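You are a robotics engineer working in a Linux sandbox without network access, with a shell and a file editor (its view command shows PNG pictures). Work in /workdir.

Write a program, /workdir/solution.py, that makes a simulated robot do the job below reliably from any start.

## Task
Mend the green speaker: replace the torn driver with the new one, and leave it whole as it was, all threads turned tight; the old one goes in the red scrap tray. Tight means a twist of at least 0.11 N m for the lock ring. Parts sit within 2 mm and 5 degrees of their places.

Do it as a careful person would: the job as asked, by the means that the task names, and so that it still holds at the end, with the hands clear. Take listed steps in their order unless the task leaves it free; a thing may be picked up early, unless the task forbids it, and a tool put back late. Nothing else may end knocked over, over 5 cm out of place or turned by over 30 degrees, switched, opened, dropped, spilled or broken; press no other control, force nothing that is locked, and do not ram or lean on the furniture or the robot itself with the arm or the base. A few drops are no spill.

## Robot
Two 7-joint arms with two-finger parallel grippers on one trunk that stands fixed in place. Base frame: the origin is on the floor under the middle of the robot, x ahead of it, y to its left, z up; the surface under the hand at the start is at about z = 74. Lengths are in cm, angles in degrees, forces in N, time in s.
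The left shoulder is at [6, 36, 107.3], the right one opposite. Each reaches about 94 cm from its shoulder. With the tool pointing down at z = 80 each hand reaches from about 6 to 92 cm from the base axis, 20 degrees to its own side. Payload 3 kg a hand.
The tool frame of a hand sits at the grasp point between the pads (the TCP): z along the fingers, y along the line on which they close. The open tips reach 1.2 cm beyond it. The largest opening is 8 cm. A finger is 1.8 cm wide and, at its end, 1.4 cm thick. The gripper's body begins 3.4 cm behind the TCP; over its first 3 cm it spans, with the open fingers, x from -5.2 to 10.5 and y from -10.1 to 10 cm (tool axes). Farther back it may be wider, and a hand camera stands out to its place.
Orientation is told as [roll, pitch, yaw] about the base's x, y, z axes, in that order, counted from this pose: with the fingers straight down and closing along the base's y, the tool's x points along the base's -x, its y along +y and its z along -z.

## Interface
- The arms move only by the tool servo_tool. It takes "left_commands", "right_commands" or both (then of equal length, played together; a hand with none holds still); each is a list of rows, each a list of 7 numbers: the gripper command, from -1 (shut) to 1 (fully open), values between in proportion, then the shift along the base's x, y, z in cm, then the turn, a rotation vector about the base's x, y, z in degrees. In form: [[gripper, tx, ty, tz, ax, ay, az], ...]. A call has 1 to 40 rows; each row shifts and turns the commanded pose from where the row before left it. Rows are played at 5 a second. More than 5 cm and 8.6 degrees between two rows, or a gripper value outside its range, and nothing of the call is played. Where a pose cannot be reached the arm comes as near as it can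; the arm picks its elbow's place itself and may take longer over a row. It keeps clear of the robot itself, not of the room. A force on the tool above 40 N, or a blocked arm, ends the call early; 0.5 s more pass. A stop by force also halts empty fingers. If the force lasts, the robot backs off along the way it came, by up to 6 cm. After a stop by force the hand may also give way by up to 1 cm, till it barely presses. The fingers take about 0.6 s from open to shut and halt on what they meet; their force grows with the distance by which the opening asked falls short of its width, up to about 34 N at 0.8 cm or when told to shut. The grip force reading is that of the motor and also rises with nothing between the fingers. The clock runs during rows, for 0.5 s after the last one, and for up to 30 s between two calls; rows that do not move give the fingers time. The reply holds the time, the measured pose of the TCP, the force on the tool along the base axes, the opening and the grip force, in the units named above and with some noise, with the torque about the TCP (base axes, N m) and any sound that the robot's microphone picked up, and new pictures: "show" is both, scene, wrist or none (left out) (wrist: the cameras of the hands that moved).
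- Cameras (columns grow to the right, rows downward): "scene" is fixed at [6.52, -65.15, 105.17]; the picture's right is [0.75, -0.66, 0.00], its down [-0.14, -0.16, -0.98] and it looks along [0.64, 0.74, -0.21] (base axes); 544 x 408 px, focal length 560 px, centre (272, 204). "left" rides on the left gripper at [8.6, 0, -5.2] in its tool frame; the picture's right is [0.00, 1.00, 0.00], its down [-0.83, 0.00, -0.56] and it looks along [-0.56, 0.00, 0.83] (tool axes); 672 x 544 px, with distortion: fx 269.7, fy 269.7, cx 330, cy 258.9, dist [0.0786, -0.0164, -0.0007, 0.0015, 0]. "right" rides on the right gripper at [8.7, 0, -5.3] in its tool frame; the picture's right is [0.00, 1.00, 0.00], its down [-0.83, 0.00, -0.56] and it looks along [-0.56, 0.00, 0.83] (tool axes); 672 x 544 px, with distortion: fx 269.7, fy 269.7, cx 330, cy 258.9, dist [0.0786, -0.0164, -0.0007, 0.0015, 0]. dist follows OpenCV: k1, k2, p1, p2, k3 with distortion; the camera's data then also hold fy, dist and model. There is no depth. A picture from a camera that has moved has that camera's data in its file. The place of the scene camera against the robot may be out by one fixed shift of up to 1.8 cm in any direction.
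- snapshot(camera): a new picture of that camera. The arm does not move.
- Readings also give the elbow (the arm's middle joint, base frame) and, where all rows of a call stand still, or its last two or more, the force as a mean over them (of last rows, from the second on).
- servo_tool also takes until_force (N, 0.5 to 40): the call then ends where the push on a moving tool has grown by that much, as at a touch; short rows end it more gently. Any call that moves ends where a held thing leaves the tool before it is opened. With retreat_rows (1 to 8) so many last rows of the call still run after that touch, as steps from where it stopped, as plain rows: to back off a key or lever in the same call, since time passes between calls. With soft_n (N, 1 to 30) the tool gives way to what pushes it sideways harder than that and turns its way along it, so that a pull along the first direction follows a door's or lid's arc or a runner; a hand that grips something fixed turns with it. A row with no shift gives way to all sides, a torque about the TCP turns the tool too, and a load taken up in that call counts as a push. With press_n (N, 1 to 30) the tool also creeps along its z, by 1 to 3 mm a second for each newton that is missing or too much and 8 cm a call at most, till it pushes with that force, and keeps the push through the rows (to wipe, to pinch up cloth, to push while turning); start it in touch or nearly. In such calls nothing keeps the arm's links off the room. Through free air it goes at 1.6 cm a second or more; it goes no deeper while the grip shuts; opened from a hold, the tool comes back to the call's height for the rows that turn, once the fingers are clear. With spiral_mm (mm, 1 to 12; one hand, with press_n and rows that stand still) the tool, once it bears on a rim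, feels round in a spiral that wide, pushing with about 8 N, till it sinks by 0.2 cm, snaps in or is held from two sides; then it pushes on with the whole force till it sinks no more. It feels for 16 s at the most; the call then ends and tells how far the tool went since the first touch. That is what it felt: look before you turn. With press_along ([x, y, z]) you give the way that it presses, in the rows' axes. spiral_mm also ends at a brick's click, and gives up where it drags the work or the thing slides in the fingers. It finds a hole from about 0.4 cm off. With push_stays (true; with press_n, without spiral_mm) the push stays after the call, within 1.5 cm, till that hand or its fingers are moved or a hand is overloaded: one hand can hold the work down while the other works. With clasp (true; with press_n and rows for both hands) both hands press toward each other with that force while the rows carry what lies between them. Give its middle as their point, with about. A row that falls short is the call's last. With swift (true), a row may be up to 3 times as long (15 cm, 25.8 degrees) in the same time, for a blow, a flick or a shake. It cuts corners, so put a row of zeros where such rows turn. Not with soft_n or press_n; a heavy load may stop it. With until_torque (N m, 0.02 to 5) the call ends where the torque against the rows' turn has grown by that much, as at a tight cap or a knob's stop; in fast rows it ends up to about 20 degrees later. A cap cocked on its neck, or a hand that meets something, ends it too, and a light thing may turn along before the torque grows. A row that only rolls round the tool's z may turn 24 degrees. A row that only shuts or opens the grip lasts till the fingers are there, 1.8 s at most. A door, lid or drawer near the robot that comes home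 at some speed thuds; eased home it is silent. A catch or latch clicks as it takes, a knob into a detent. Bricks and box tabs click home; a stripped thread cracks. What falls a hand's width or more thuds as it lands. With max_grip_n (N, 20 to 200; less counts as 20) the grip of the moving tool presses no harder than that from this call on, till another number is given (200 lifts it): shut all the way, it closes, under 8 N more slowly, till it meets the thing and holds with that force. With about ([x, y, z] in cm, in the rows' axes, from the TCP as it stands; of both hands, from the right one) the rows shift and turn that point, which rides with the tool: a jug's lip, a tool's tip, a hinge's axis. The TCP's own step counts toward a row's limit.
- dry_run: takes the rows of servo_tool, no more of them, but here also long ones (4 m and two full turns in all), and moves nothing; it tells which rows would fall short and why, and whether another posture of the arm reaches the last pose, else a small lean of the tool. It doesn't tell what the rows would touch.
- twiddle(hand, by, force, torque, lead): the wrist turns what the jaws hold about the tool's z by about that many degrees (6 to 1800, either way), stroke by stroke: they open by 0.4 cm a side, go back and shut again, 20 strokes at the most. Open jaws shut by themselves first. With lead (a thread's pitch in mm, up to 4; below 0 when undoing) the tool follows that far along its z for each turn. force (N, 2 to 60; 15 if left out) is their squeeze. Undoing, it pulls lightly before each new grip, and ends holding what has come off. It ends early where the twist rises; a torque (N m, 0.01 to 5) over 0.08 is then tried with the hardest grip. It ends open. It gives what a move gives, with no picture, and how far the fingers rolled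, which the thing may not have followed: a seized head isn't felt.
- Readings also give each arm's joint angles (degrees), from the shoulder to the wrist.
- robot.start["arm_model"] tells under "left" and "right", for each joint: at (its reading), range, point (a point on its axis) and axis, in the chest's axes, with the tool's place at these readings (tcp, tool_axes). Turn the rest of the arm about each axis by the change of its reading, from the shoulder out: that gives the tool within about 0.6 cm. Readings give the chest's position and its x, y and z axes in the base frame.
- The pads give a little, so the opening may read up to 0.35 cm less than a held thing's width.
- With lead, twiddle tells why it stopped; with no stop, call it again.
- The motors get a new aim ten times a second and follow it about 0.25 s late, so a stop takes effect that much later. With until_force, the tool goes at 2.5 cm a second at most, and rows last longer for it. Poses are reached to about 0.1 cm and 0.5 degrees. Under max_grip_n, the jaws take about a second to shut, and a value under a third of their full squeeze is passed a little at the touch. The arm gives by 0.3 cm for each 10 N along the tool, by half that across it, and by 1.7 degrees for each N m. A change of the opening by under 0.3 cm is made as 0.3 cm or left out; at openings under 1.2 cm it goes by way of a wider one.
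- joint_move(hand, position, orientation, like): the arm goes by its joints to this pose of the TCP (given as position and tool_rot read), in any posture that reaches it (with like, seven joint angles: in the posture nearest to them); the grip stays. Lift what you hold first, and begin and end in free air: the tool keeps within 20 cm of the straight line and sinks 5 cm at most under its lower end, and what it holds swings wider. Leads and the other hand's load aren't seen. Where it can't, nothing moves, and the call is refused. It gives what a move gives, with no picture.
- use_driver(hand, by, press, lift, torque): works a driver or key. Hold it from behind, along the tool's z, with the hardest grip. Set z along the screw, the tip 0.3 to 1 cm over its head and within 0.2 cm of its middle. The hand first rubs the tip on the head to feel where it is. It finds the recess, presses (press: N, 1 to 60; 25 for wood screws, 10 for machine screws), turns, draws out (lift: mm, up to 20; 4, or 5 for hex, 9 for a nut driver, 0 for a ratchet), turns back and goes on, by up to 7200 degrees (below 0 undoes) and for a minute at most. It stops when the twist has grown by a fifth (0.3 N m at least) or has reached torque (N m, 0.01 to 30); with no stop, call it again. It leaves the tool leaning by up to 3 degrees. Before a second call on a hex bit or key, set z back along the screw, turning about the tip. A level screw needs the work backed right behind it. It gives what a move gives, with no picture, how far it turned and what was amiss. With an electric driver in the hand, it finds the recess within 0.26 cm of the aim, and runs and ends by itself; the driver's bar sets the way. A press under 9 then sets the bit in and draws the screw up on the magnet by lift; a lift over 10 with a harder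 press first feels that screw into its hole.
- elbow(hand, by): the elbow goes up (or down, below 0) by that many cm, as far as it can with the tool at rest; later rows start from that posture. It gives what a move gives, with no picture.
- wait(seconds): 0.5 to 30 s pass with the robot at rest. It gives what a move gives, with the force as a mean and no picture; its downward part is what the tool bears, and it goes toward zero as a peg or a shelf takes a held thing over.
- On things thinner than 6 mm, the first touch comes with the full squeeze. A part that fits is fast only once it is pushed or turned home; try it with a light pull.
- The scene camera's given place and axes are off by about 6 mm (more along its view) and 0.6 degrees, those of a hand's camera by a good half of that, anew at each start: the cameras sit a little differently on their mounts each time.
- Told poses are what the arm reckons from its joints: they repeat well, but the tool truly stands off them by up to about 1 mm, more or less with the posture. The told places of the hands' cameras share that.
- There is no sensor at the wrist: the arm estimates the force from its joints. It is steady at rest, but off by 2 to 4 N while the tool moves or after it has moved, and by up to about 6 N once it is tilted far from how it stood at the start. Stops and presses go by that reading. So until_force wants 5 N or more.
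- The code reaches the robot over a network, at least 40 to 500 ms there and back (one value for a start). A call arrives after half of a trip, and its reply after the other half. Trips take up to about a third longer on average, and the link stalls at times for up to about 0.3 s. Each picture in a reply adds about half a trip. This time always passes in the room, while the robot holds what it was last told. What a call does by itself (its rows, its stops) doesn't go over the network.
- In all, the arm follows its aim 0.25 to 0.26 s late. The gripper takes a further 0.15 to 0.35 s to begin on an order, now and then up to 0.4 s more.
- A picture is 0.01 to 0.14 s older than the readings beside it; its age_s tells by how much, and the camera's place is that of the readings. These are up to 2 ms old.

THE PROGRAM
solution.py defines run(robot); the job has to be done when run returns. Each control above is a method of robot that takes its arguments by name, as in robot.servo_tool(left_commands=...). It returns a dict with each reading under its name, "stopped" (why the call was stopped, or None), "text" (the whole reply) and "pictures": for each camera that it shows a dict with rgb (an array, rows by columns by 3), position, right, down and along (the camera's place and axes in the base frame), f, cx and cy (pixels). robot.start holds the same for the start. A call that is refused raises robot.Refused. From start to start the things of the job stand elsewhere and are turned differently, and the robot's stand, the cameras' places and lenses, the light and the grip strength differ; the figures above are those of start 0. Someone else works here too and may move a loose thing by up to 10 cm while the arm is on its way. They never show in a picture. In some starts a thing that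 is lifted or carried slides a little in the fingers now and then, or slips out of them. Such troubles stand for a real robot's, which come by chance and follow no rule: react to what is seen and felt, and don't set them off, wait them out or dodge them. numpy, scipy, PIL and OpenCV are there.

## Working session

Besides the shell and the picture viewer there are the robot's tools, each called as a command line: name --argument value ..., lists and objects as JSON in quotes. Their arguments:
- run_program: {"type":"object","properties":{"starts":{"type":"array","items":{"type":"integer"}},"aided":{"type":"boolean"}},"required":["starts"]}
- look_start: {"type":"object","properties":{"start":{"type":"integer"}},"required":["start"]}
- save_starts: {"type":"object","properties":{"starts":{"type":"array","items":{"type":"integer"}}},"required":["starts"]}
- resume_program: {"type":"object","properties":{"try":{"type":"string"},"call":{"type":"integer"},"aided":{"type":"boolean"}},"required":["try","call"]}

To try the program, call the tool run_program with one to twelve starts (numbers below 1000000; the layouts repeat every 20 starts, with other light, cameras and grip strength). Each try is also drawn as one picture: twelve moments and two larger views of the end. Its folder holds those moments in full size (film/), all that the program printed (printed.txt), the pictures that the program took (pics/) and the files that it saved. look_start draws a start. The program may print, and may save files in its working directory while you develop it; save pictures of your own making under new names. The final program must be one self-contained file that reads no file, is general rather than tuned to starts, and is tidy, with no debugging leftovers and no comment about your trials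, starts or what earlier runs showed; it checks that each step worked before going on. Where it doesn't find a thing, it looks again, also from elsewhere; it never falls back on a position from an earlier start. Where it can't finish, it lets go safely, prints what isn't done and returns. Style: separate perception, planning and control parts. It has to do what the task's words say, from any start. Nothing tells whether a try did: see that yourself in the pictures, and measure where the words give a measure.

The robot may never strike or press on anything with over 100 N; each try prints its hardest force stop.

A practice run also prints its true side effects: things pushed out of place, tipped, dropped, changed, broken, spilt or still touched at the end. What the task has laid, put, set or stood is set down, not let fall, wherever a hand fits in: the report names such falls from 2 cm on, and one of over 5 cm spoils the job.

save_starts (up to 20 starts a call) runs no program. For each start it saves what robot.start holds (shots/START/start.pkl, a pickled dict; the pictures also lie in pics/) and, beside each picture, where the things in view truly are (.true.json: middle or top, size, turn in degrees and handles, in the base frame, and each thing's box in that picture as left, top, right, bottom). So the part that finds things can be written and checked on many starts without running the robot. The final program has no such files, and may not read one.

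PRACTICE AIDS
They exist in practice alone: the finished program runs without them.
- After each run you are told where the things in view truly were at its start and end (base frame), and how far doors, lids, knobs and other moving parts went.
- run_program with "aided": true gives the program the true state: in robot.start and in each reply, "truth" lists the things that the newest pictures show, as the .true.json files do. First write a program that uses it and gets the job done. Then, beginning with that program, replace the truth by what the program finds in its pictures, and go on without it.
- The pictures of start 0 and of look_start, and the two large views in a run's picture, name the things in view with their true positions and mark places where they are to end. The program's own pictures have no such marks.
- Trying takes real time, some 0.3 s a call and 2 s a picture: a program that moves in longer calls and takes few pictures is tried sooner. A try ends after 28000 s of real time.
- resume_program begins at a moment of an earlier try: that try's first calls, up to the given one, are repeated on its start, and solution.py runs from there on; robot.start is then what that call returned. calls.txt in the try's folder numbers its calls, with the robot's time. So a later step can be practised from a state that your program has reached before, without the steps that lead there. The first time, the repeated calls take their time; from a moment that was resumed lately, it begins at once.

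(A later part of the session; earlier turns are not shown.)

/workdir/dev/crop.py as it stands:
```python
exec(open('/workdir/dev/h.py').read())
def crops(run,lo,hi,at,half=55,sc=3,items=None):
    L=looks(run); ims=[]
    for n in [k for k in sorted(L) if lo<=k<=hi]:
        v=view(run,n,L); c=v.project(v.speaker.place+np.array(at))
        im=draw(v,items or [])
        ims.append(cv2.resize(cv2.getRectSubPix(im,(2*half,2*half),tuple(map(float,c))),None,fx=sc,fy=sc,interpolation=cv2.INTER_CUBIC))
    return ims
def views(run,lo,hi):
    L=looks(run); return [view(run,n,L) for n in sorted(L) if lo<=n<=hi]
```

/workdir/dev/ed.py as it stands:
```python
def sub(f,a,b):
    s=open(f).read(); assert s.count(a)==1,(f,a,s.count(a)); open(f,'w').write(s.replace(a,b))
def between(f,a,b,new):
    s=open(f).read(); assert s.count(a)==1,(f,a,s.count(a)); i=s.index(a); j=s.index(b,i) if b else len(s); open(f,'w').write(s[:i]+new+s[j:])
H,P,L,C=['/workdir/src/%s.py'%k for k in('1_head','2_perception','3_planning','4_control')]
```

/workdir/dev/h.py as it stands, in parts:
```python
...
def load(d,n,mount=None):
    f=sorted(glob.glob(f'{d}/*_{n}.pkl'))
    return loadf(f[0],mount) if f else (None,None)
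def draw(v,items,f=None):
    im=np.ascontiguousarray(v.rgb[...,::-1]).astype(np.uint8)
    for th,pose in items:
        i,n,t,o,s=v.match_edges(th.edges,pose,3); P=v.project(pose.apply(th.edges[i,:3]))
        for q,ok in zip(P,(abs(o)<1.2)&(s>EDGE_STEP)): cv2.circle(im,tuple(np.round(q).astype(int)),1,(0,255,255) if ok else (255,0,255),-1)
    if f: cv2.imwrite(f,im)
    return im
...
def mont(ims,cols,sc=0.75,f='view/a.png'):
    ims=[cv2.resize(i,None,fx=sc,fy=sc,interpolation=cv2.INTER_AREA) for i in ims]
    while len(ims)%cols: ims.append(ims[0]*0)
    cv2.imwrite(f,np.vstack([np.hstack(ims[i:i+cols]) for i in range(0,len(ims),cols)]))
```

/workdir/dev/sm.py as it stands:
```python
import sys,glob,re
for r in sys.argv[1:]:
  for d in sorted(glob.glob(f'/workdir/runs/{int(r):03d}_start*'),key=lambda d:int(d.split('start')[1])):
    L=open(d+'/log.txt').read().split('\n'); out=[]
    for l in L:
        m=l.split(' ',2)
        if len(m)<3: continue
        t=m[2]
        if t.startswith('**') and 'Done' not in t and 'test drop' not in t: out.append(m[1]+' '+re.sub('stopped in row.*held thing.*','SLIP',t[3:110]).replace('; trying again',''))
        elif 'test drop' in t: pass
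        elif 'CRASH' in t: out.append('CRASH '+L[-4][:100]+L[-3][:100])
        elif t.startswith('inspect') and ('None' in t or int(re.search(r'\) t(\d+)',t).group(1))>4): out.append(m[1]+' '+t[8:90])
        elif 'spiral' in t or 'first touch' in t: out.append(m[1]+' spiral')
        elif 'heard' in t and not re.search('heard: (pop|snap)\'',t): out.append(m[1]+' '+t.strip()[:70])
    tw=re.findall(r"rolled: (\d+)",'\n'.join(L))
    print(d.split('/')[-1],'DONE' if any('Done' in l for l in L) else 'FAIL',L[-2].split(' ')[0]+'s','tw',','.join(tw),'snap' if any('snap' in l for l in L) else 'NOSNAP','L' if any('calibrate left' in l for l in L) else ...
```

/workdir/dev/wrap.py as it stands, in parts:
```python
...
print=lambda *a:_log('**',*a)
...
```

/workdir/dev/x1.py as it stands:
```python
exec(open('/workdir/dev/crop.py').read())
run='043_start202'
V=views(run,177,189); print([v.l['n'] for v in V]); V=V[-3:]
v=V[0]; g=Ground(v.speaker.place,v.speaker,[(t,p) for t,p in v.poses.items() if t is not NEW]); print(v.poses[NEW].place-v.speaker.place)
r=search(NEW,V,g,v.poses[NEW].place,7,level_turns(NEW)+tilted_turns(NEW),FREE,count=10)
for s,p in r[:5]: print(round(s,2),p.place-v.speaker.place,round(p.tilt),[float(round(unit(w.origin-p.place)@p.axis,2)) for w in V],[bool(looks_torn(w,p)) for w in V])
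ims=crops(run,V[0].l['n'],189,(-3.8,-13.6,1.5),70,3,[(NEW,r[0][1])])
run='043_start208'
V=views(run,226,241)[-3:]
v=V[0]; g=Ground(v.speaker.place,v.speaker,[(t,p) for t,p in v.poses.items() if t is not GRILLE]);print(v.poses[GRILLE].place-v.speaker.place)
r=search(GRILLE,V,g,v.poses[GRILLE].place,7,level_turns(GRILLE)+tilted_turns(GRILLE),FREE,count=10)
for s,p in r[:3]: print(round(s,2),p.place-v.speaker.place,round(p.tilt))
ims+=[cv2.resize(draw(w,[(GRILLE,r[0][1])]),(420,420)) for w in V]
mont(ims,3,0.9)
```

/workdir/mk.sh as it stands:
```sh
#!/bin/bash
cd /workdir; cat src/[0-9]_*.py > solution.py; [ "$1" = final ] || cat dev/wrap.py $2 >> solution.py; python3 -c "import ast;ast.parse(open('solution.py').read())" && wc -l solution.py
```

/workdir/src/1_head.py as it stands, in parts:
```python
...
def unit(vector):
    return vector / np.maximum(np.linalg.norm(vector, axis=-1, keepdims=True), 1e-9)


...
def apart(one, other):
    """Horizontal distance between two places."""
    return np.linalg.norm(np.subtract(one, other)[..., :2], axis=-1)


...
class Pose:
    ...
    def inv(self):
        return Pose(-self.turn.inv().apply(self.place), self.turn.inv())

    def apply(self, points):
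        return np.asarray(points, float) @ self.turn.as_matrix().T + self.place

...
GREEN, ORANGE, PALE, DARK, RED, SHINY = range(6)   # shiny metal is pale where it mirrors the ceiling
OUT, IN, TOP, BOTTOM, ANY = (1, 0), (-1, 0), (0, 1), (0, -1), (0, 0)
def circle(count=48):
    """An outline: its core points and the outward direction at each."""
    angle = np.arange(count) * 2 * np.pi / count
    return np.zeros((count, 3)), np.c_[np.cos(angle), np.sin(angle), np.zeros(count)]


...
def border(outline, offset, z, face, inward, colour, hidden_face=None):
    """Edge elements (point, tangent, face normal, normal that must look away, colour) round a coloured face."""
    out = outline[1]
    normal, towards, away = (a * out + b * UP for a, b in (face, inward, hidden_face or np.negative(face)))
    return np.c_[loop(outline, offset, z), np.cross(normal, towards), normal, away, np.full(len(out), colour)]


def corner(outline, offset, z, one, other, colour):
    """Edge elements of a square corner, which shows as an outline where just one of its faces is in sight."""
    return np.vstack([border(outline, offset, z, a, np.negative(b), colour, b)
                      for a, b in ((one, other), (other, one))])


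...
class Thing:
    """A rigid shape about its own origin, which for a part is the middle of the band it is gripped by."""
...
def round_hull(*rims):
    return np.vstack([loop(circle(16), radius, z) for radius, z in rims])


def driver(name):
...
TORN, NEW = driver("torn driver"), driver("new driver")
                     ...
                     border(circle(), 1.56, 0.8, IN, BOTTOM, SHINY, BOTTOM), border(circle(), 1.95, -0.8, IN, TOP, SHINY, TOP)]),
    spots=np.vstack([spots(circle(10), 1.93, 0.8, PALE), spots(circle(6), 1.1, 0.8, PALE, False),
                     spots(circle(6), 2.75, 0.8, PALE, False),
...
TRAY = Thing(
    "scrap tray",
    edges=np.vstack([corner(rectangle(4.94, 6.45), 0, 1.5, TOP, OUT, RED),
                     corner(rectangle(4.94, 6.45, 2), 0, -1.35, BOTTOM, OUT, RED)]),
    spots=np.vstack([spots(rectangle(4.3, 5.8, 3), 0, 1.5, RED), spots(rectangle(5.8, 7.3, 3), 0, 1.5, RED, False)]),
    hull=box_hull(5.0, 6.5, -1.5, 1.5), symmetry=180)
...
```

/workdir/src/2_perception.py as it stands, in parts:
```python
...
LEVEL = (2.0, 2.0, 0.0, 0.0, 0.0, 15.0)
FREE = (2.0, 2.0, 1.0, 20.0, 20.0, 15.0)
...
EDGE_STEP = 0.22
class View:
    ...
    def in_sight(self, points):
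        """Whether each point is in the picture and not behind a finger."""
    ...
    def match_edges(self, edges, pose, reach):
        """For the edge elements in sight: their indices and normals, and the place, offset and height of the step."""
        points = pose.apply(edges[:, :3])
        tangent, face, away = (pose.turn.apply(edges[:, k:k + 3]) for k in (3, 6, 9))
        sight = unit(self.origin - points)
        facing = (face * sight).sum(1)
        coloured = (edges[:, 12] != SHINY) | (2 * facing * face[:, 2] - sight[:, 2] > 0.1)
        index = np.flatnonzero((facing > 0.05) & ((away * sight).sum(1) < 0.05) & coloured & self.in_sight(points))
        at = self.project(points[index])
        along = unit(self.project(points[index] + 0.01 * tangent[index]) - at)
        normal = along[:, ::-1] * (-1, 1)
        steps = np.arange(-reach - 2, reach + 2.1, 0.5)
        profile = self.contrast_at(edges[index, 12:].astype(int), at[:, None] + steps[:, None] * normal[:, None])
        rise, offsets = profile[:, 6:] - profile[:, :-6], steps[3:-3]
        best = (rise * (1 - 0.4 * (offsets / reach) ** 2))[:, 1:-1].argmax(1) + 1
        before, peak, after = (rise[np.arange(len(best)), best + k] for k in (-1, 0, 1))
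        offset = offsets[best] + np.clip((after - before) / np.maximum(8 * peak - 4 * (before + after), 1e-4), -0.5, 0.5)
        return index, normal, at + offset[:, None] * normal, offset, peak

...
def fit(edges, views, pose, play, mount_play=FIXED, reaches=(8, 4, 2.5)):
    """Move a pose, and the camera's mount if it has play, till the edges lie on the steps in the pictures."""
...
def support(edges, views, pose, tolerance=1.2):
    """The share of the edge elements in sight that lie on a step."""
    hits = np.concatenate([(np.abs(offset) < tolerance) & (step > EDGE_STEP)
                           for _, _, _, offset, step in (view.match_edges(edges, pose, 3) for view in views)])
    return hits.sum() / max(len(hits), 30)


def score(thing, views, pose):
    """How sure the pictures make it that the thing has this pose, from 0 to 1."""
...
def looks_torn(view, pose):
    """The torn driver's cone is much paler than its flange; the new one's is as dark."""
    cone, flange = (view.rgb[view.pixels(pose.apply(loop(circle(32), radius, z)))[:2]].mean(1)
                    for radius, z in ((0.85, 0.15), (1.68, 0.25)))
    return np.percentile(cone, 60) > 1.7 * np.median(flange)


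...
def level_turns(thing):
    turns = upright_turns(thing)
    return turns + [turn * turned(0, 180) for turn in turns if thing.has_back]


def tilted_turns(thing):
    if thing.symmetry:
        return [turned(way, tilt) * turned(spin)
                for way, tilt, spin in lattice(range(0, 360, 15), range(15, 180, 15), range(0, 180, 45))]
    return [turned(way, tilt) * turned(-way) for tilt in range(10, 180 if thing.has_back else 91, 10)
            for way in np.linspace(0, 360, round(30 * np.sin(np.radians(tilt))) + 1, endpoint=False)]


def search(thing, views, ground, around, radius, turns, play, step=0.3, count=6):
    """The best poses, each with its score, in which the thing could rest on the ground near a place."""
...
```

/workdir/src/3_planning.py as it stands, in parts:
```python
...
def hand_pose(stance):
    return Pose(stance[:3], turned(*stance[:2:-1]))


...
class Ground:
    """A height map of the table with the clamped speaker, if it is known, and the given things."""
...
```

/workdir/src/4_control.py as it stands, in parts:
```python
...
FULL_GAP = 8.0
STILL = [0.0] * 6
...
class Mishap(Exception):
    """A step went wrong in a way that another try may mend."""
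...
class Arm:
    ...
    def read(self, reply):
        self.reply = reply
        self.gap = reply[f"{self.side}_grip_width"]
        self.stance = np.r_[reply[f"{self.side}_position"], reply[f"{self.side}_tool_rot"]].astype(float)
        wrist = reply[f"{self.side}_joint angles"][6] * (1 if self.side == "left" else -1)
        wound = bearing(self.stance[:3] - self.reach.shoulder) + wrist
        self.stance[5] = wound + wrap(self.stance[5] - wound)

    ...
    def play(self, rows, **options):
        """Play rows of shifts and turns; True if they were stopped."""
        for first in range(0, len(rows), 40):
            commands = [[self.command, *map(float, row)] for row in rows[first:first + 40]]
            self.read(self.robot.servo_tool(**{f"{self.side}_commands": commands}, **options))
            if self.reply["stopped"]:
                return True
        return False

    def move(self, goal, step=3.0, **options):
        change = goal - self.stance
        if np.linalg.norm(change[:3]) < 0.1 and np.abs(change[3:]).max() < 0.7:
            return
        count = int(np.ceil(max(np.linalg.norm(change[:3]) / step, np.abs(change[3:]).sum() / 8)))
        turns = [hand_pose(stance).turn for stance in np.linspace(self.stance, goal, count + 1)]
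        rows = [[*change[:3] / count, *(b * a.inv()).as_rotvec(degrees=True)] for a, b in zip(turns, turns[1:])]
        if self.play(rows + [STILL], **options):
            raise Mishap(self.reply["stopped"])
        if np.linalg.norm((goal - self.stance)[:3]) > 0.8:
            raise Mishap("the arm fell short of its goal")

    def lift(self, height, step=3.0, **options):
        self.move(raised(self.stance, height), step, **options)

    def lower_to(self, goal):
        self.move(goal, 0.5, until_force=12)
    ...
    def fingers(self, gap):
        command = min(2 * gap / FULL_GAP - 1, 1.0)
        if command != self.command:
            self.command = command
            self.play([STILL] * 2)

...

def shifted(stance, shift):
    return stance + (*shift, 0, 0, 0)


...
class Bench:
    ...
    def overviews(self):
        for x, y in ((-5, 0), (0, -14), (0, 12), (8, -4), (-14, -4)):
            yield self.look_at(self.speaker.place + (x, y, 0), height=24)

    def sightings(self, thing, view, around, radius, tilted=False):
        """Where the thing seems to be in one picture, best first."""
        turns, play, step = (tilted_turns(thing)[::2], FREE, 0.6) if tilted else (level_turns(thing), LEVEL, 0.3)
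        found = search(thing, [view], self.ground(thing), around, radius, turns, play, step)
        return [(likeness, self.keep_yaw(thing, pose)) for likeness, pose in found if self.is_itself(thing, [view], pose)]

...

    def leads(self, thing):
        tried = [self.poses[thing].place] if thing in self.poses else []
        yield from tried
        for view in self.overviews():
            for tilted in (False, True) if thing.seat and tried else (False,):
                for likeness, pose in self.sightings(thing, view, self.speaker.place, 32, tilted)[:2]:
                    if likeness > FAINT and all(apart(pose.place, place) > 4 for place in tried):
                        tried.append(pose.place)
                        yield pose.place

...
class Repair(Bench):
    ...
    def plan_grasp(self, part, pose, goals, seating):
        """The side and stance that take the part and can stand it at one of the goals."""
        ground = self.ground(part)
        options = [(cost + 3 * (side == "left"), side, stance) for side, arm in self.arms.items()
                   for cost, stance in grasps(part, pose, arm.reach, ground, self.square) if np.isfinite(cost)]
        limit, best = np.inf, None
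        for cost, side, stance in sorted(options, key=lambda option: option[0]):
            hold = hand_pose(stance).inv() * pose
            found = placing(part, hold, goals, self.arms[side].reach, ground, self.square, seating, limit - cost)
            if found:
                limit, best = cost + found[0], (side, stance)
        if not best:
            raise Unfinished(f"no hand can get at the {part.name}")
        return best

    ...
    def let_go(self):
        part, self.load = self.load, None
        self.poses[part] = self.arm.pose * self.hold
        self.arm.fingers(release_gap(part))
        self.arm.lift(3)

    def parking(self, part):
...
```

View /workdir/view/a.png

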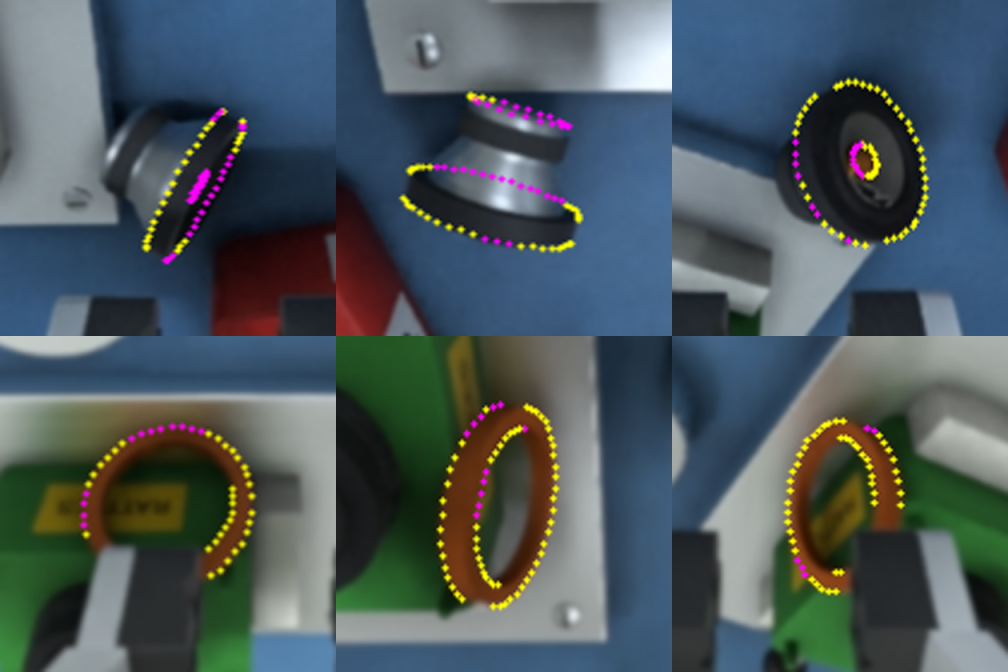

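```bash
cd /workdir; sed -i '/^run=.043_start208/,/^ims+=/d' dev/x1.py; python3 dev/x1.py >/dev/null; sed -n '225,228p;272,279p;290,298p' runs/043_start208/calls.txt | cut -c1-260; python3 -c "
import numpy as np; np.set_printoptions(precision=2,suppress=True); s=np.load('runs/043_start208/stances.npy'); 
for i,x in enumerate(s):
    if 200<i<250: print(i,x)
"
```

```text
225 567.8 s servo_tool
226 570.9 s servo_tool
227 572.3 s servo_tool
228 574.2 s servo_tool
272 664.0 s servo_tool
273 668.1 s servo_tool
274 672.7 s servo_tool
275 675.3 s servo_tool
276 676.7 s servo_tool
277 678.1 s servo_tool
278 680.4 s servo_tool
279 682.8 s servo_tool
290 717.7 s servo_tool
291 719.9 s servo_tool
292 723.7 s servo_tool
293 727.1 s servo_tool
294 729.6 s servo_tool
295 731.0 s servo_tool
296 732.3 s servo_tool
297 734.6 s servo_tool
298 737.0 s servo_tool
201 [59.7  -4.04 75.68  0.1  -0.1   0.6 ]
202 [59.67 -3.93 75.7   0.1  -0.1   0.1 ]
203 [59.67 -3.94 75.71  0.1  -0.1   0.1 ]
204 [59.64 -3.92 82.33  0.1   0.    0.1 ]
205 [69.4  -2.95 82.25 -0.3  -0.1   0.1 ]
206 [69.56 -2.96 81.77 -0.3  -0.1   0.1 ]
207 [69.56 -2.97 81.66 -0.3  -0.1  -0.4 ]
208 [69.54 -2.88 81.78 -0.3  -0.1   0.1 ]
209 [69.56 -2.98 81.72 -0.3  -0.1  -0.5 ]
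210 [69.54 -2.93 81.69 -0.3  -0.1   0.1 ]
211 [69.59 -2.94 80.08 -0.1  -0.4   0.2 ]
212 [69.55 -2.95 80.08  0.1  -0.2   0.3 ]
213 [69.68 -2.94 80.    0.2  -0.4   0.3 ]
214 [69.8  -2.84 79.5   0.2  -0.3   0.2 ]
215 [69.79 -2.83 79.5   0.2  -0.3   0.2 ]
216 [69.56 -2.9  81.17 -0.4   0.1   0.2 ]
217 [69.56 -2.9  81.17 -0.4   0.1   0.2 ]
218 [69.51 -2.89 84.68 -0.4   0.1   0.2 ]
219 [62.29  1.39 98.06 -0.1  -0.1   0.2 ]
220 [ 39.92  48.09 107.92   0.2   -0.1    0.1 ]
221 [69.35 -2.93 98.12 -0.1  -0.2   0.1 ]
222 [69.71 -2.92 86.27  0.3   0.2  -0.  ]
223 [69.7  -2.95 86.25 -0.2   0.1  90.1 ]
224 [64.54 -5.42 98.13  0.3  -0.1  -0.  ]
225 [ 40.08 -44.   106.    -0.1    0.     0.1 ]
226 [69.31 -3.   98.1   0.1   0.2  -0.3 ]
227 [69.45 -2.89 83.55 -0.1  -0.1   0.3 ]
228 [69.44 -2.95 79.5  -0.1  -0.1   0.3 ]
229 [69.43 -2.86 79.51  0.2  -0.1   0.3 ]
230 [69.43 -2.86 79.5   0.3  -0.1   0.3 ]
231 [69.44 -2.86 79.5   0.3  -0.1   0.3 ]
232 [69.43 -2.85 79.49  0.3  -0.2   0.3 ]
233 [69.42 -2.99 81.19  0.3  -0.2   0.3 ]
234 [69.42 -2.98 81.2   0.3  -0.2   0.3 ]
235 [69.42 -2.97 84.72  0.3  -0.1   0.3 ]
236 [62.29  1.43 98.17  0.    0.    0.3 ]
237 [ 39.94  48.11 107.98  -0.3   -0.1   -0.3 ]
238 [69.38 -2.9  98.04 -0.3   0.1   0.2 ]
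239 [69.4  -2.93 86.26  0.4  -0.2   0.2 ]
240 [69.45 -2.81 86.26  0.    0.   90.2 ]
241 [64.4  -2.88 98.13  0.1   0.1   0.1 ]
242 [69.41 -2.98 83.54  0.   -0.1  90.3 ]
243 [69.39 -3.04 79.47  0.    0.   90.2 ]
244 [69.47 -2.91 79.45  0.    0.   90.7 ]
245 [69.48 -2.93 79.6   0.    0.   90.2 ]
246 [69.38 -2.97 79.47  0.    0.   90.2 ]
247 [69.38 -2.97 79.47  0.    0.   90.7 ]
248 [69.48 -2.94 79.45  0.   -0.1  90.7 ]
249 [69.41 -3.   80.47  0.   -0.1  90.7 ]
```

View /workdir/view/a.png

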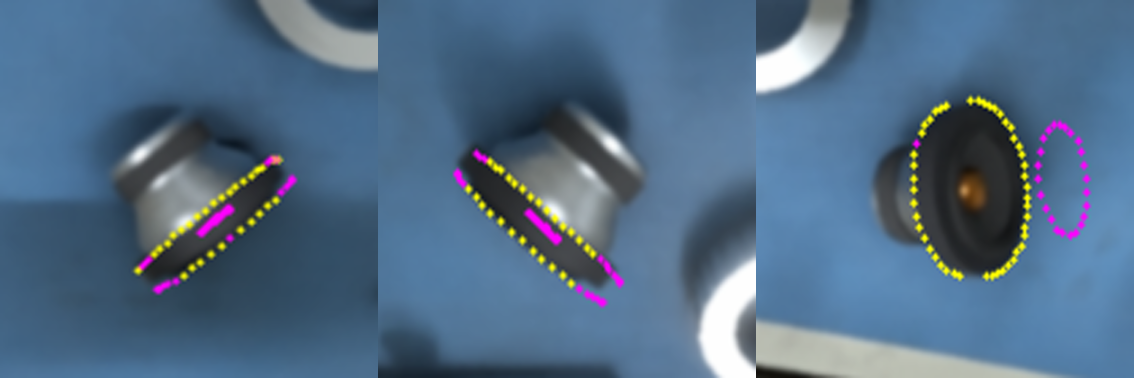

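```bash
cd /workdir; cat > dev/x1.py <<'EOF'
exec(open('/workdir/dev/ed.py').read())
between(H,'def driver(name):','TORN, NEW = ','''def driver(name):
    return Thing(
        name,
        edges=np.vstack([DRIVER_FACE, border(circle(), 1.89, -0.25, OUT, TOP, DARK, BOTTOM),
                         border(circle(), 1.89, -0.25, CONE, IN, DARK, OUT),
                         border(circle(24), 1.53, -0.25, BOTTOM, OUT, DARK, np.negative(CONE)),
                         border(circle(24), 1.1, -1.45, CONE, BOTTOM, DARK), border(circle(24), 1.1, -1.93, CONE, TOP, DARK)]),
        spots=np.vstack([spots(circle(10), 1.6, 0.25, DARK), spots(circle(4), 0.15, 0.1, ORANGE),
                         spots(circle(6), 2.4, 0.0, DARK, False),
                         spots(circle(12), 1.85, 0.0, DARK, face=OUT), spots(circle(12), 2.6, 0.0, DARK, False, OUT),
                         spots(circle(16), 1.15, -0.95, PALE, face=CONE), spots(circle(16), 1.1, -1.7, DARK, face=CONE),
                         spots(circle(8), 0.7, -2.13, PALE, face=BOTTOM), spots(circle(10), 1.72, -0.25, DARK, face=BOTTOM),
                         spots(circle(6), 2.4, 0.0, DARK, False, BOTTOM)]),
        hull=round_hull((1.9, 0.25), (1.9, -0.25), (1.5, 0.47), (1.1, -2.13)),
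        widths=(3.7, 2.3), opening=6.0, grip=(0.0, 0.0, 0.97), seat=4.75, stem=-1.8)


CONE = (0.9, -0.44)   # a driver's underside is in sight where the cone round its flange and magnet is
DRIVER_FACE = np.vstack([corner(circle(), 1.89, 0.25, TOP, OUT, DARK),
                         border(circle(24), 0.39, 0.05, (0.3, 1), IN, ORANGE, (0.3, -1))])
''')
EOF
python3 dev/x1.py; grep -H "inspect .*driver.* t\([2-9][0-9]\|1[0-9][0-9]\)" runs/0{36,37,38,39,40,41}*/log.txt | cut -c1-130; cat dev/t4.py
```

```text
runs/041_start105/log.txt:714 #356 inspect torn driver (0.66,9.76,1.86) t67 y20 s0.63 | true (1.3,9.5,1.5) t67
runs/041_start105/log.txt:776 #384 inspect torn driver None | true (2.5,8.5,1.5) t67
runs/041_start105/log.txt:811 #397 inspect torn driver None | true (2.5,8.5,1.5) t67
runs/041_start105/log.txt:839 #407 inspect torn driver None | true (2.5,8.5,1.5) t67
exec(open('dev/h.py').read())
from collections import defaultdict
R=defaultdict(list); bad=[]
for d in D:
    for f in sorted(glob.glob(d+'/*.pkl')):
        n=os.path.basename(f)[3:-4]
        th=GRILLE if 'grille' in n or n=='end' or n[:3]=='cal' else RING if 'ring' in n or n=='tight' else GASKET if 'gasket' in n else TORN if 'torn' in n else NEW if 'new' in n else None
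        if th is None: continue
        v,T=loadf(f)
        if v.side=='left' or th not in T or T[th][1]>2: continue
        p=fit(th.edges,[v],T[th][0],LEVEL if th.symmetry else LEVEL[:5]+(0,)); s=score(th,[v],p)
        R[th.name].append(s)
        if s<0.52:
            im=draw(v,[(th,p)]); c=v.project(p.place).astype(int); x,y=np.clip(c-100,0,[472,344]); im=cv2.resize(im[y:y+200,x:x+200],(300,300)); cv2.putText(im,f'{d[14:]} {n} {s:.2f}',(3,15),0,0.5,(0,255,255)); bad.append((s,im))
for n,r in R.items(): print(n,len(r),np.percentile(r,[0,5,20,50]))
bad=[b[1] for b in sorted(bad,key=lambda b:b[0])][:15]; print(len(bad))
while len(bad)%5: bad.append(bad[0]*0)
cv2.imwrite('view/a.png',np.vstack([np.hstack(bad[i:i+5]) for i in range(0,len(bad),5)]))
```

```bash
cd /workdir; cat > dev/t9.py <<'EOF'
exec(open('/workdir/dev/crop.py').read())
ims=[]
for run,n,th,at in (('043_start202',189,NEW,(-3.8,-13.6,1.5)),('041_start105',384,TORN,(2.5,8.5,1.5)),('041_start105',356,TORN,(1.3,9.5,1.5))):
    V=views(run,n-40,n)[-3:]; t=time.time()
    v=V[0]; g=Ground(v.speaker.place,v.speaker,[(t,p) for t,p in v.poses.items() if t is not th])
    r=search(th,V,g,v.poses[th].place,7,level_turns(th)+tilted_turns(th),FREE,count=10)
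    print(run,'%.1fs'%(time.time()-t))
    for s,p in r[:4]: print('  ',round(s,2),p.place-v.speaker.place,round(p.tilt),[float(round(unit(w.origin-p.place)@p.axis,2)) for w in V],[bool(looks_torn(w,p)) for w in V])
    ims+=crops(run,V[0].l['n'],n,at,50,4,[(th,r[0][1])])
mont(ims,3,0.9)
EOF
python3 dev/t4.py; python3 dev/t9.py; grep -l "DROP.*driver" runs/*/log.txt; grep -H "inspect .*driver.* t[1-9][0-9]" runs/*/log.txt | cut -c1-130 | grep -v 041_start105
```

```text
runs/041_start105/log.txt
runs/035_start12/log.txt:313 #146 inspect new driver None | true (7.2,-2.9,1.3) t180
runs/035_start12/log.txt:333 #158 inspect new driver (6.43,14.94,2.38) t155 y174 s0.54 | true (7.2,-2.9,1.3) t180Traceback (most recent call last):
  File "/workdir/dev/t4.py", line 1, in <module>
    exec(open('dev/h.py').read())
    ~~~~^^^^^^^^^^^^^^^^^^^^^^^^^
  File "<string>", line 3, in <module>
  File "sol", line 194, in <module>
  File "sol", line 179, in driver
  File "sol", line 118, in border
ValueError: The truth value of an array with more than one element is ambiguous. Use a.any() or a.all()
Traceback (most recent call last):
  File "/workdir/dev/t9.py", line 1, in <module>
    exec(open('/workdir/dev/crop.py').read())
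    ~~~~^^^^^^^^^^^^^^^^^^^^^^^^^^^^^^^^^^^^^
  File "<string>", line 1, in <module>
  File "<string>", line 3, in <module>
  File "sol", line 194, in <module>
  File "sol", line 179, in driver
  File "sol", line 118, in border
ValueError: The truth value of an array with more than one element is ambiguous. Use a.any() or a.all()
```

View /workdir/view/a.png

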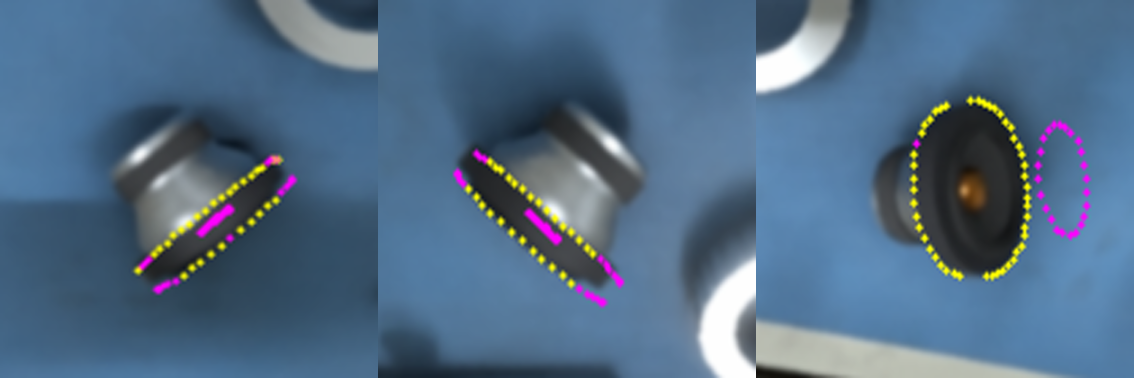

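```bash
cd /workdir; cat > dev/x1.py <<'EOF'
exec(open('/workdir/dev/ed.py').read())
sub(H,"DARK, np.negative(CONE)),","DARK, (-CONE[0], -CONE[1])),\n                         border(circle(24), 1.1, -2.13, BOTTOM, IN, PALE, (0, 1)),")
sub(H,", PALE, (0, 1)),",", PALE),")
sub('dev/t9.py',"(1.3,9.5,1.5))):","(1.3,9.5,1.5)),('035_start12',146,NEW,(7.2,-2.9,1.3))):")
sub('dev/t9.py',"mont(ims,3,0.9)","mont(ims,3,0.7)")
EOF
python3 dev/x1.py; python3 dev/t4.py; python3 dev/t9.py
```

```text
grille 196 [0.   0.58 0.79 1.  ]
lock ring 157 [0.52 0.71 0.82 0.92]
gasket 94 [0.1  0.81 0.91 0.94]
torn driver 34 [0.15 0.25 0.46 0.62]
new driver 74 [0.5  0.6  0.67 0.74]
15
043_start202 7.6s
   0.48 [ -3.25 -13.12   1.85] 66 [-0.05, -0.05, 0.55] [False, False, False]
   0.44 [ -3.27 -13.06   1.94] 67 [-0.08, -0.06, 0.54] [False, False, False]
   0.12 [ -4.39 -14.49   2.07] 112 [-0.02, -0.03, -0.61] [False, False, False]
   0.11 [ -4.94 -14.26   2.15] 91 [0.5, 0.04, -0.04] [False, False, False]
041_start105 7.6s
   0.41 [2.67 9.28 1.99] 66 [0.15, -0.21, 0.69] [False, False, True]
   0.41 [2.66 9.28 2.01] 65 [0.15, -0.2, 0.69] [False, False, True]
   0.4 [2.69 9.27 1.99] 66 [0.12, -0.21, 0.66] [False, False, True]
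   0.13 [1.85 9.41 2.  ] 67 [0.24, -0.22, 0.77] [False, False, False]
041_start105 7.4s
   0.46 [0.65 9.76 1.88] 67 [0.61, -0.08, 0.56] [True, False, True]
   0.45 [0.67 9.76 1.9 ] 66 [0.62, -0.07, 0.57] [True, False, True]
   0.44 [0.67 9.75 1.9 ] 66 [0.62, -0.06, 0.57] [True, False, True]
   0.19 [0.67 9.72 1.92] 39 [0.67, 0.96, 0.55] [True, False, True]
035_start12 6.8s
   0.49 [ 7.24 -2.86  0.4 ] 179 [-0.84, -0.92, -0.81] [False, True, True]
   0.14 [ 7.96 -2.66  1.22] 86 [-0.48, -0.29, -0.29] [True, False, False]
   0.14 [ 7.8  -2.77  1.04] 94 [-0.62, -0.36, -0.45] [True, False, True]
   0.13 [ 6.8  -3.25  1.53] 53 [0.6, 0.86, 0.32] [True, False, False]
```

View /workdir/view/a.png

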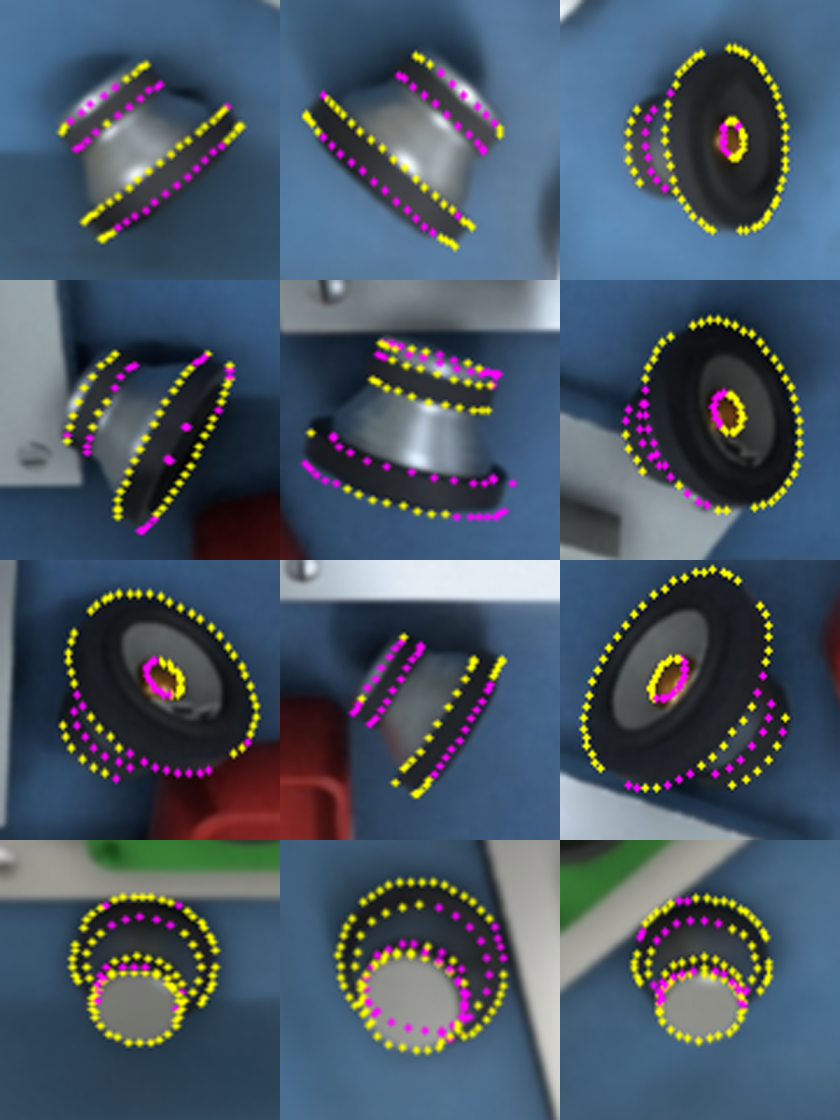

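```bash
cd /workdir; cat > dev/x1.py <<'EOF'
exec(open('/workdir/dev/ed.py').read())
sub(H,"0.05, (0.3, 1), IN, ORANGE","0.05, (0.7, 0.7), IN, ORANGE")
sub(P,"        coloured = (edges[:, 12] != SHINY) | (2 * facing * face[:, 2] - sight[:, 2] > 0.1)\n","        coloured = np.where(edges[:, 12] == SHINY, 2 * facing * face[:, 2] - sight[:, 2] > 0.1, face[:, 2] > -0.2)\n")
EOF
python3 dev/x1.py; cat > dev/x1.py <<'EOF'
exec(open('/workdir/dev/crop.py').read())
cases=[]
for run,n,th,at in (('043_start202',189,NEW,0),('041_start105',384,TORN,0),('041_start105',356,TORN,0),('035_start12',146,NEW,0)):
    V=views(run,n-40,n)[-3:]; v=V[0]; g=Ground(v.speaker.place,v.speaker,[(t,p) for t,p in v.poses.items() if t is not th])
    r=search(th,V,g,v.poses[th].place,7,level_turns(th)+tilted_turns(th),FREE,count=10); cases.append((V,r[0][1])); print([round(float(s),2) for s,p in r[:5]])
def sup(e): 
    h=[np.concatenate([(abs(o)<1.0)&(s>EDGE_STEP) for _,_,_,o,s in (v.match_edges(e,p,3) for v in V)]) for V,p in cases]; return '%.2f'%np.concatenate(h).mean()
print('magtop',[(round(z,2),sup(border(circle(24),1.1,z,CONE,BOTTOM,DARK))) for z in np.arange(-1.2,-1.6,-0.05).tolist()])
print('magbot',[(round(z,2),sup(border(circle(24),1.1,z,CONE,TOP,DARK))) for z in np.arange(-1.75,-2.15,-0.05).tolist()])
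print('bask',[(round(r,2),sup(border(circle(24),r,-0.25,BOTTOM,OUT,DARK,(-.9,.44)))) for r in np.arange(1.3,1.75,0.05).tolist()])
print('base',[(round(r,2),sup(border(circle(24),r,-2.13,BOTTOM,IN,PALE))) for r in np.arange(0.95,1.2,0.05).tolist()])
print('top',[(round(z,2),sup(border(circle(24),1.89,z,OUT,BOTTOM,DARK,TOP))) for z in np.arange(0.15,0.6,0.05).tolist()])
EOF
python3 dev/x1.py; python3 dev/t4.py
```

```text
[0.51, 0.48, 0.13, 0.12, 0.08]
[0.45, 0.44, 0.42, 0.18, 0.14]
[0.44, 0.43, 0.42, 0.18, 0.14]
[0.49, 0.13, 0.12, 0.12, 0.11]
magtop [(-1.2, '0.28'), (-1.25, '0.42'), (-1.3, '0.48'), (-1.35, '0.47'), (-1.4, '0.45'), (-1.45, '0.32'), (-1.5, '0.09'), (-1.55, '0.01'), (-1.6, '0.01')]
magbot [(-1.75, '0.12'), (-1.8, '0.19'), (-1.85, '0.27'), (-1.9, '0.52'), (-1.95, '0.64'), (-2.0, '0.58'), (-2.05, '0.46'), (-2.1, '0.37')]
bask [(1.3, '0.05'), (1.35, '0.08'), (1.4, '0.17'), (1.45, '0.39'), (1.5, '0.44'), (1.55, '0.42'), (1.6, '0.25'), (1.65, '0.15'), (1.7, '0.08')]
base [(0.95, '0.04'), (1.0, '0.43'), (1.05, '0.86'), (1.1, '0.89'), (1.15, '0.57')]
top [(0.15, '0.48'), (0.2, '0.45'), (0.25, '0.49'), (0.3, '0.51'), (0.35, '0.54'), (0.4, '0.35'), (0.45, '0.25'), (0.5, '0.14'), (0.55, '0.10')]
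grille 196 [0.   0.58 0.79 1.  ]
lock ring 157 [0.52 0.71 0.82 0.92]
gasket 94 [0.1  0.81 0.91 0.94]
torn driver 34 [0.12 0.24 0.47 0.67]
new driver 74 [0.54 0.63 0.73 0.8 ]
15
```

```bash
cd /workdir; sed -i 's/1.1, -1.45, CONE/1.1, -1.35, CONE/; s/1.1, -1.93, CONE/1.1, -1.95, CONE/; s/1.53, -0.25, BOTTOM/1.5, -0.25, BOTTOM/; s/circle(24), 1.1, -2.13, BOTTOM/circle(24), 1.08, -2.13, BOTTOM/; s/1.15, -0.95, PALE/1.15, -0.8, PALE/; s/1.1, -1.7, DARK/1.1, -1.65, DARK/' src/1_head.py; cat > dev/x1.py <<'EOF'
exec(open('/workdir/dev/crop.py').read())
for run,n,th,at in (('043_start202',189,NEW,0),('041_start105',384,TORN,0),('041_start105',356,TORN,0),('035_start12',146,NEW,0)):
    V=views(run,n-40,n)[-3:]; v=V[0]; g=Ground(v.speaker.place,v.speaker,[(t,p) for t,p in v.poses.items() if t is not th])
    r=search(th,V,g,v.poses[th].place,7,level_turns(th)+tilted_turns(th),FREE,count=10); print([round(float(s),2) for s,p in r[:5]],'support %.2f'%support(th.edges,V,r[0][1]))
    for v in [v for v in views(run,n+1,n+60) if v.l['stance'][2]>95][:5]:
        t=time.time(); q=search(th,[v],g,v.speaker.place,32,tilted_turns(th)[::2],FREE,0.6)
        print('   ',v.l['n'],[(round(float(s),2),round(float(apart(p.place,r[0][1].place)),1)) for s,p in q[:3]],'%.1fs'%(time.time()-t))
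EOF
python3 dev/x1.py
```

```text
[0.55, 0.46, 0.15, 0.13, 0.12] support 0.71
    191 [(0.3, 30.7), (0.27, 30.6), (0.12, 3.0)] 1.9s
    193 [(0.22, 30.3), (0.14, 29.6), (0.0, 36.7)] 1.7s
    204 [(0.39, 31.4), (0.37, 1.2), (0.0, 35.4)] 1.6s
    207 [(0.69, 0.2), (0.27, 27.9), (0.2, 30.9)] 1.3s
    228 [(0.36, 1.3), (0.02, 40.0), (0.0, 30.3)] 2.7s
[0.51, 0.5, 0.16, 0.15, 0.12] support 0.67
    386 [(0.19, 15.9), (0.18, 16.8), (0.0, 24.7)] 2.0s
    388 [(0.71, 0.2), (0.28, 25.1), (0.25, 25.1)] 1.7s
    399 [(0.53, 9.4), (0.0, 25.1), (0.0, 30.5)] 2.0s
    409 [(0.47, 0.3), (0.36, 24.1), (0.31, 24.1)] 1.4s
    411 [(0.3, 32.5), (0.26, 28.9), (0.25, 28.9)] 2.8s
[0.51, 0.5, 0.5, 0.18, 0.14] support 0.65
    361 [(0.5, 0.3), (0.23, 14.4), (0.1, 31.7)] 1.9s
    386 [(0.19, 14.5), (0.18, 15.5), (0.0, 28.0)] 1.7s
    388 [(0.71, 2.2), (0.28, 25.5), (0.25, 25.5)] 1.5s
    399 [(0.53, 9.5), (0.0, 27.2), (0.0, 30.0)] 1.8s
    409 [(0.47, 2.2), (0.36, 24.6), (0.31, 24.6)] 1.2s
[0.53, 0.16, 0.14, 0.12, 0.11] support 0.77
    148 [(0.22, 17.7), (0.18, 22.4), (0.0, 18.4)] 2.0s
    160 [(0.24, 16.0), (0.14, 16.8), (0.0, 18.4)] 1.9s
```

```bash
cd /workdir; cat > dev/x1.py <<'EOF'
exec(open('/workdir/dev/ed.py').read())
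sub(C,'''            if self.reply["stopped"]:
                return True
''','''            if "left the tool" in (self.reply["stopped"] or ""):
                self.command = grip_command(self.gap)
            if self.reply["stopped"]:
                return True
''')
sub(C,"        command = min(2 * gap / FULL_GAP - 1, 1.0)\n        if command != self.command:\n            self.command = command\n","        if grip_command(gap) != self.command:\n            self.command = grip_command(gap)\n")
sub(C,"def shifted(stance, shift):","def grip_command(gap):\n    return float(np.clip(2 * gap / FULL_GAP - 1, -1, 1))\n\n\ndef shifted(stance, shift):")
between(C,"    def move(self, goal, step=3.0, **options):","    def lift(",'''    def move(self, goal, step=3.0, **options):
        """Go straight to a stance; an arm that lags near the end of its reach gets a second, slower go."""
        for pace in (1.0, 0.3):
            change = goal - self.stance
            if np.linalg.norm(change[:3]) < 0.1 and np.abs(change[3:]).max() < 0.7:
                return
            count = int(np.ceil(max(np.linalg.norm(change[:3]) / step, np.abs(change[3:]).sum() / 8) / pace))
            turns = [hand_pose(stance).turn for stance in np.linspace(self.stance, goal, count + 1)]
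            rows = [[*change[:3] / count, *(b * a.inv()).as_rotvec(degrees=True)] for a, b in zip(turns, turns[1:])]
            if self.play(rows + [STILL], **options):
                raise Mishap(self.reply["stopped"])
            if np.linalg.norm((goal - self.stance)[:3]) < 0.8:
                return
        raise Mishap("the arm fell short of its goal")

''')
sub(C,"        self.arm.lift(3)\n","        self.arm.lift(3, step=1.5)\n")
sub(C,'cost + 3 * (side == "left")','cost + (side == "left") * (12 if seating else 3)')
between(C,"    def leads(self, thing):","                for likeness, pose in self.sightings(thing, view, self.speaker.place, 32",'''    def leads(self, thing):
        known, tried = thing in self.poses, []
        if known:
            yield self.poses[thing].place
        for view in self.overviews():
            for tilted in (False, True) if thing.seat and known else (False,):
''')
EOF
python3 dev/x1.py; ./mk.sh dev; grep -B3 -A6 "was moved" runs/043_start2{05,10}/log.txt -h | cut -c1-120; grep -h -B3 -A3 "first touch\|spiral" runs/043_start2{06,10}/log.txt | cut -c1-260
```

```text
1410 solution.py
343 #183   touch +0.20 F(-1,2,0) 
350 #189 inspect gasket (0.03,-0.08,5.26) t2 y4 s0.90
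354 #191 inspect lock ring (-8.98,-10.99,0.80) t0 y-0 s0.97
357 #194 ** lock ring: the lock ring was moved; trying again
363 #199 inspect lock ring (-12.47,-17.05,0.80) t0 y-3 s0.94
371 #204   grasp lock ring right (-12.46,-17.06,1.75)(0,0,-0) gap 4.53 hold (0.00,-0.00,-0.95)
377 #208   load (0.07,-0.04,6.81) t0 y1 hold (0.04,-0.02,-1.01) s0.99
385 #213   touch -0.15 F(2,0,0) 
385 #213   inserted (0.01,0.02,6.26)(0,0,0)
459 #214    ~ twiddle ['fingers rolled: 848.0', 'strokes: 8', 'stopped: the twist at the wrist rose to the torque asked 
--
214 #109 inspect torn driver (0.00,-0.03,4.75) t1 y-0 s0.92
238 #122 calibrate left (64.41,-2.98,74.03) y-0.2 mount (0.13,-0.13,-0.53,-0.54,-0.33,0.14)
247 #126   grasp torn driver left (0.03,0.02,5.75)(0,0,-0) gap 3.76 hold (-0.03,-0.00,-1.00)
252 #130 ** torn driver: the tray was moved; trying again
261 #134   touch +0.08 F(-1,-1,1) 
263 #136   let go (-2.05,13.95,3.26)(-0,0,-0)
269 #141 inspect torn driver (-2.00,13.97,2.13) t0 y-0 s0.64
271 #143 inspect scrap tray (8.02,16.96,1.50) t0 y-0 s0.68
289 #155   grasp torn driver left (-1.94,13.96,3.10)(0,0,0) gap 3.69 hold (-0.01,0.00,-0.97)
300 #161   touch +0.04 F(-0,-0,1) 
391 #198   grasp lock ring right (-3.13,-13.32,1.88)(0,0,0) gap 4.51 hold (0.02,0.00,-1.08)
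397 #202   load (-0.04,0.05,6.79) t0 y-0 hold (0.03,0.02,-1.14) s0.99
406 #209   touch +0.76 F(-1,0,0) 
410 #210    ~ servo_t ['the right tool went since the first touch: [-0.02, -0.05, -0.93]', 'stopped in row 2 (right hand): it sank and bears again, or is held from two sides; the commanded pose is now the measured one'] (-0,-0,1)
410 #210   inserted (-0.08,-0.02,6.36)(-0,0,-0)
486 #211    ~ twiddle ['fingers rolled: 829.0', 'strokes: 7', 'stopped: the twist at the wrist rose to the torque asked for'] (-0,-1,-1)
486 #211   twiddle (-0.10,0.00,6.04)(0,0,122) gap 6.9
--
423 #245   grasp lock ring right (-8.92,10.99,1.81)(-0,0,1) gap 4.52 hold (0.01,0.00,-1.01)
429 #249   load (-0.06,-0.01,6.87) t1 y-0 hold (0.02,-0.04,-1.02) s0.85
434 #253   touch +0.80 F(-1,2,0) 
439 #254    ~ servo_t ['the right tool went since the first touch: [0.01, -0.01, -0.9]', 'stopped in row 2 (right hand): it sank and bears again, or is held from two sides; the commanded pose is now the measured one'] (1,1,2)
439 #254   inserted (-0.05,0.05,6.34)(-0,0,-0)
512 #255    ~ twiddle ['fingers rolled: 845.0', 'strokes: 8', 'stopped: the twist at the wrist rose to the torque asked for'] (-0,1,-0)
512 #255   twiddle (-0.01,0.06,5.88)(0,0,38) gap 6.84
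```

run_program --starts '[202]'

```text
start 202: the program ran to its end; ended at 577 s after 250 calls; force stops 0; side effects: none; picture: runs/044_start202/film.png
truly, at the start (base frame, cm): new driver middle [58.5, -14.8, 75.3], turned -70.0 degrees; green grille middle [64.5, 2.0, 79.0], turned -90.0 degrees; scrap top [72.5, 19.0, 74.4], turned -90.0 degrees; red plug middle [63.0, 25.6, 74.5], turned -180.0 degrees; red plug middle [59.0, 26.0, 74.5], turned -180.0 degrees; red plug middle [55.0, 25.2, 74.5], turned -180.0 degrees; red scrap tray middle [72.5, 19.0, 75.5], turned -90.0 degrees; red audio lead middle [63.0, 41.0, 74.2]; red audio lead middle [59.0, 41.4, 74.2]; red audio lead middle [55.0, 40.6, 74.2]
truly, at the end (base frame, cm): orange gasket middle [64.5, 2.0, 79.2], turned -100.0 degrees; green grille middle [64.5, 2.0, 79.0], turned -90.0 degrees; torn driver middle [73.8, 19.0, 75.7], turned -94.0 degrees; scrap top [72.5, 19.0, 74.4], turned -90.0 degrees; red audio lead middle [55.0, 40.6, 74.2]; red audio lead middle [59.0, 41.4, 74.2]; red audio lead middle [63.0, 41.0, 74.2]; slim white plug middle [61.0, 61.8, 74.4], turned -180.0 degrees; red plug middle [55.0, 25.2, 74.5], turned -180.0 degrees; red plug middle [59.0, 26.0, 74.5], turned -180.0 degrees
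```

```bash
cd /workdir; python3 dev/sm.py 44; cat > dev/x1.py <<'EOF'
exec(open('/workdir/dev/crop.py').read())
ims=[]
for run,n in (('043_start210',130),('043_start210',160),('043_start203',999),('044_start202',999)):
    V=[v for v in views(run,0,n) if v.l['load']=='torn driver']; v=V[-1]
    g=Ground(v.speaker.place,v.speaker,[(t,p) for t,p in v.poses.items() if t not in (TORN,TRAY)])
    r=search(TRAY,[v],g,v.poses[TRAY].place,13,level_turns(TRAY),LEVEL); print(run,v.l['n'],[(round(float(s),2),p.place-v.poses[TRAY].place) for s,p in r[:2]])
    p=fit(TRAY.edges,[v],v.poses[TRAY],LEVEL); m=TRAY.spots; pts=p.apply(m[:,:3]); print('  fit',support(TRAY.edges,[v],p),v.in_sight(pts).mean(),score(TRAY,[v],p))
    ims.append(draw(v,[(TRAY,p)]))
mont(ims,2,0.7)
EOF
python3 dev/x1.py
```

```text
044_start202 DONE 576s tw 814 snap L 
043_start210 130 [(0.3, array([ 0.19, -0.03,  0.  ])), (0.28, array([0.7, 0. , 0. ]))]
  fit 0.4375 0.8333333333333334 0.4151800684630871
043_start210 158 [(0.42, array([0.02, 0.02, 0.  ])), (0.24, array([-0.16,  0.13,  0.  ]))]
  fit 0.4375 0.8333333333333334 0.4156249947845936
043_start203 118 [(0.42, array([-0.11, -0.15,  0.  ])), (0.42, array([ 0.2 , -0.21,  0.  ]))]
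  fit 0.4375 0.8333333333333334 0.4156249947845936
044_start202 119 [(0.56, array([1.32, 0.02, 0.  ])), (0.37, array([-1.99,  0.02,  0.  ]))]
  fit 0.8125 0.8333333333333334 0.7718749903142452
```

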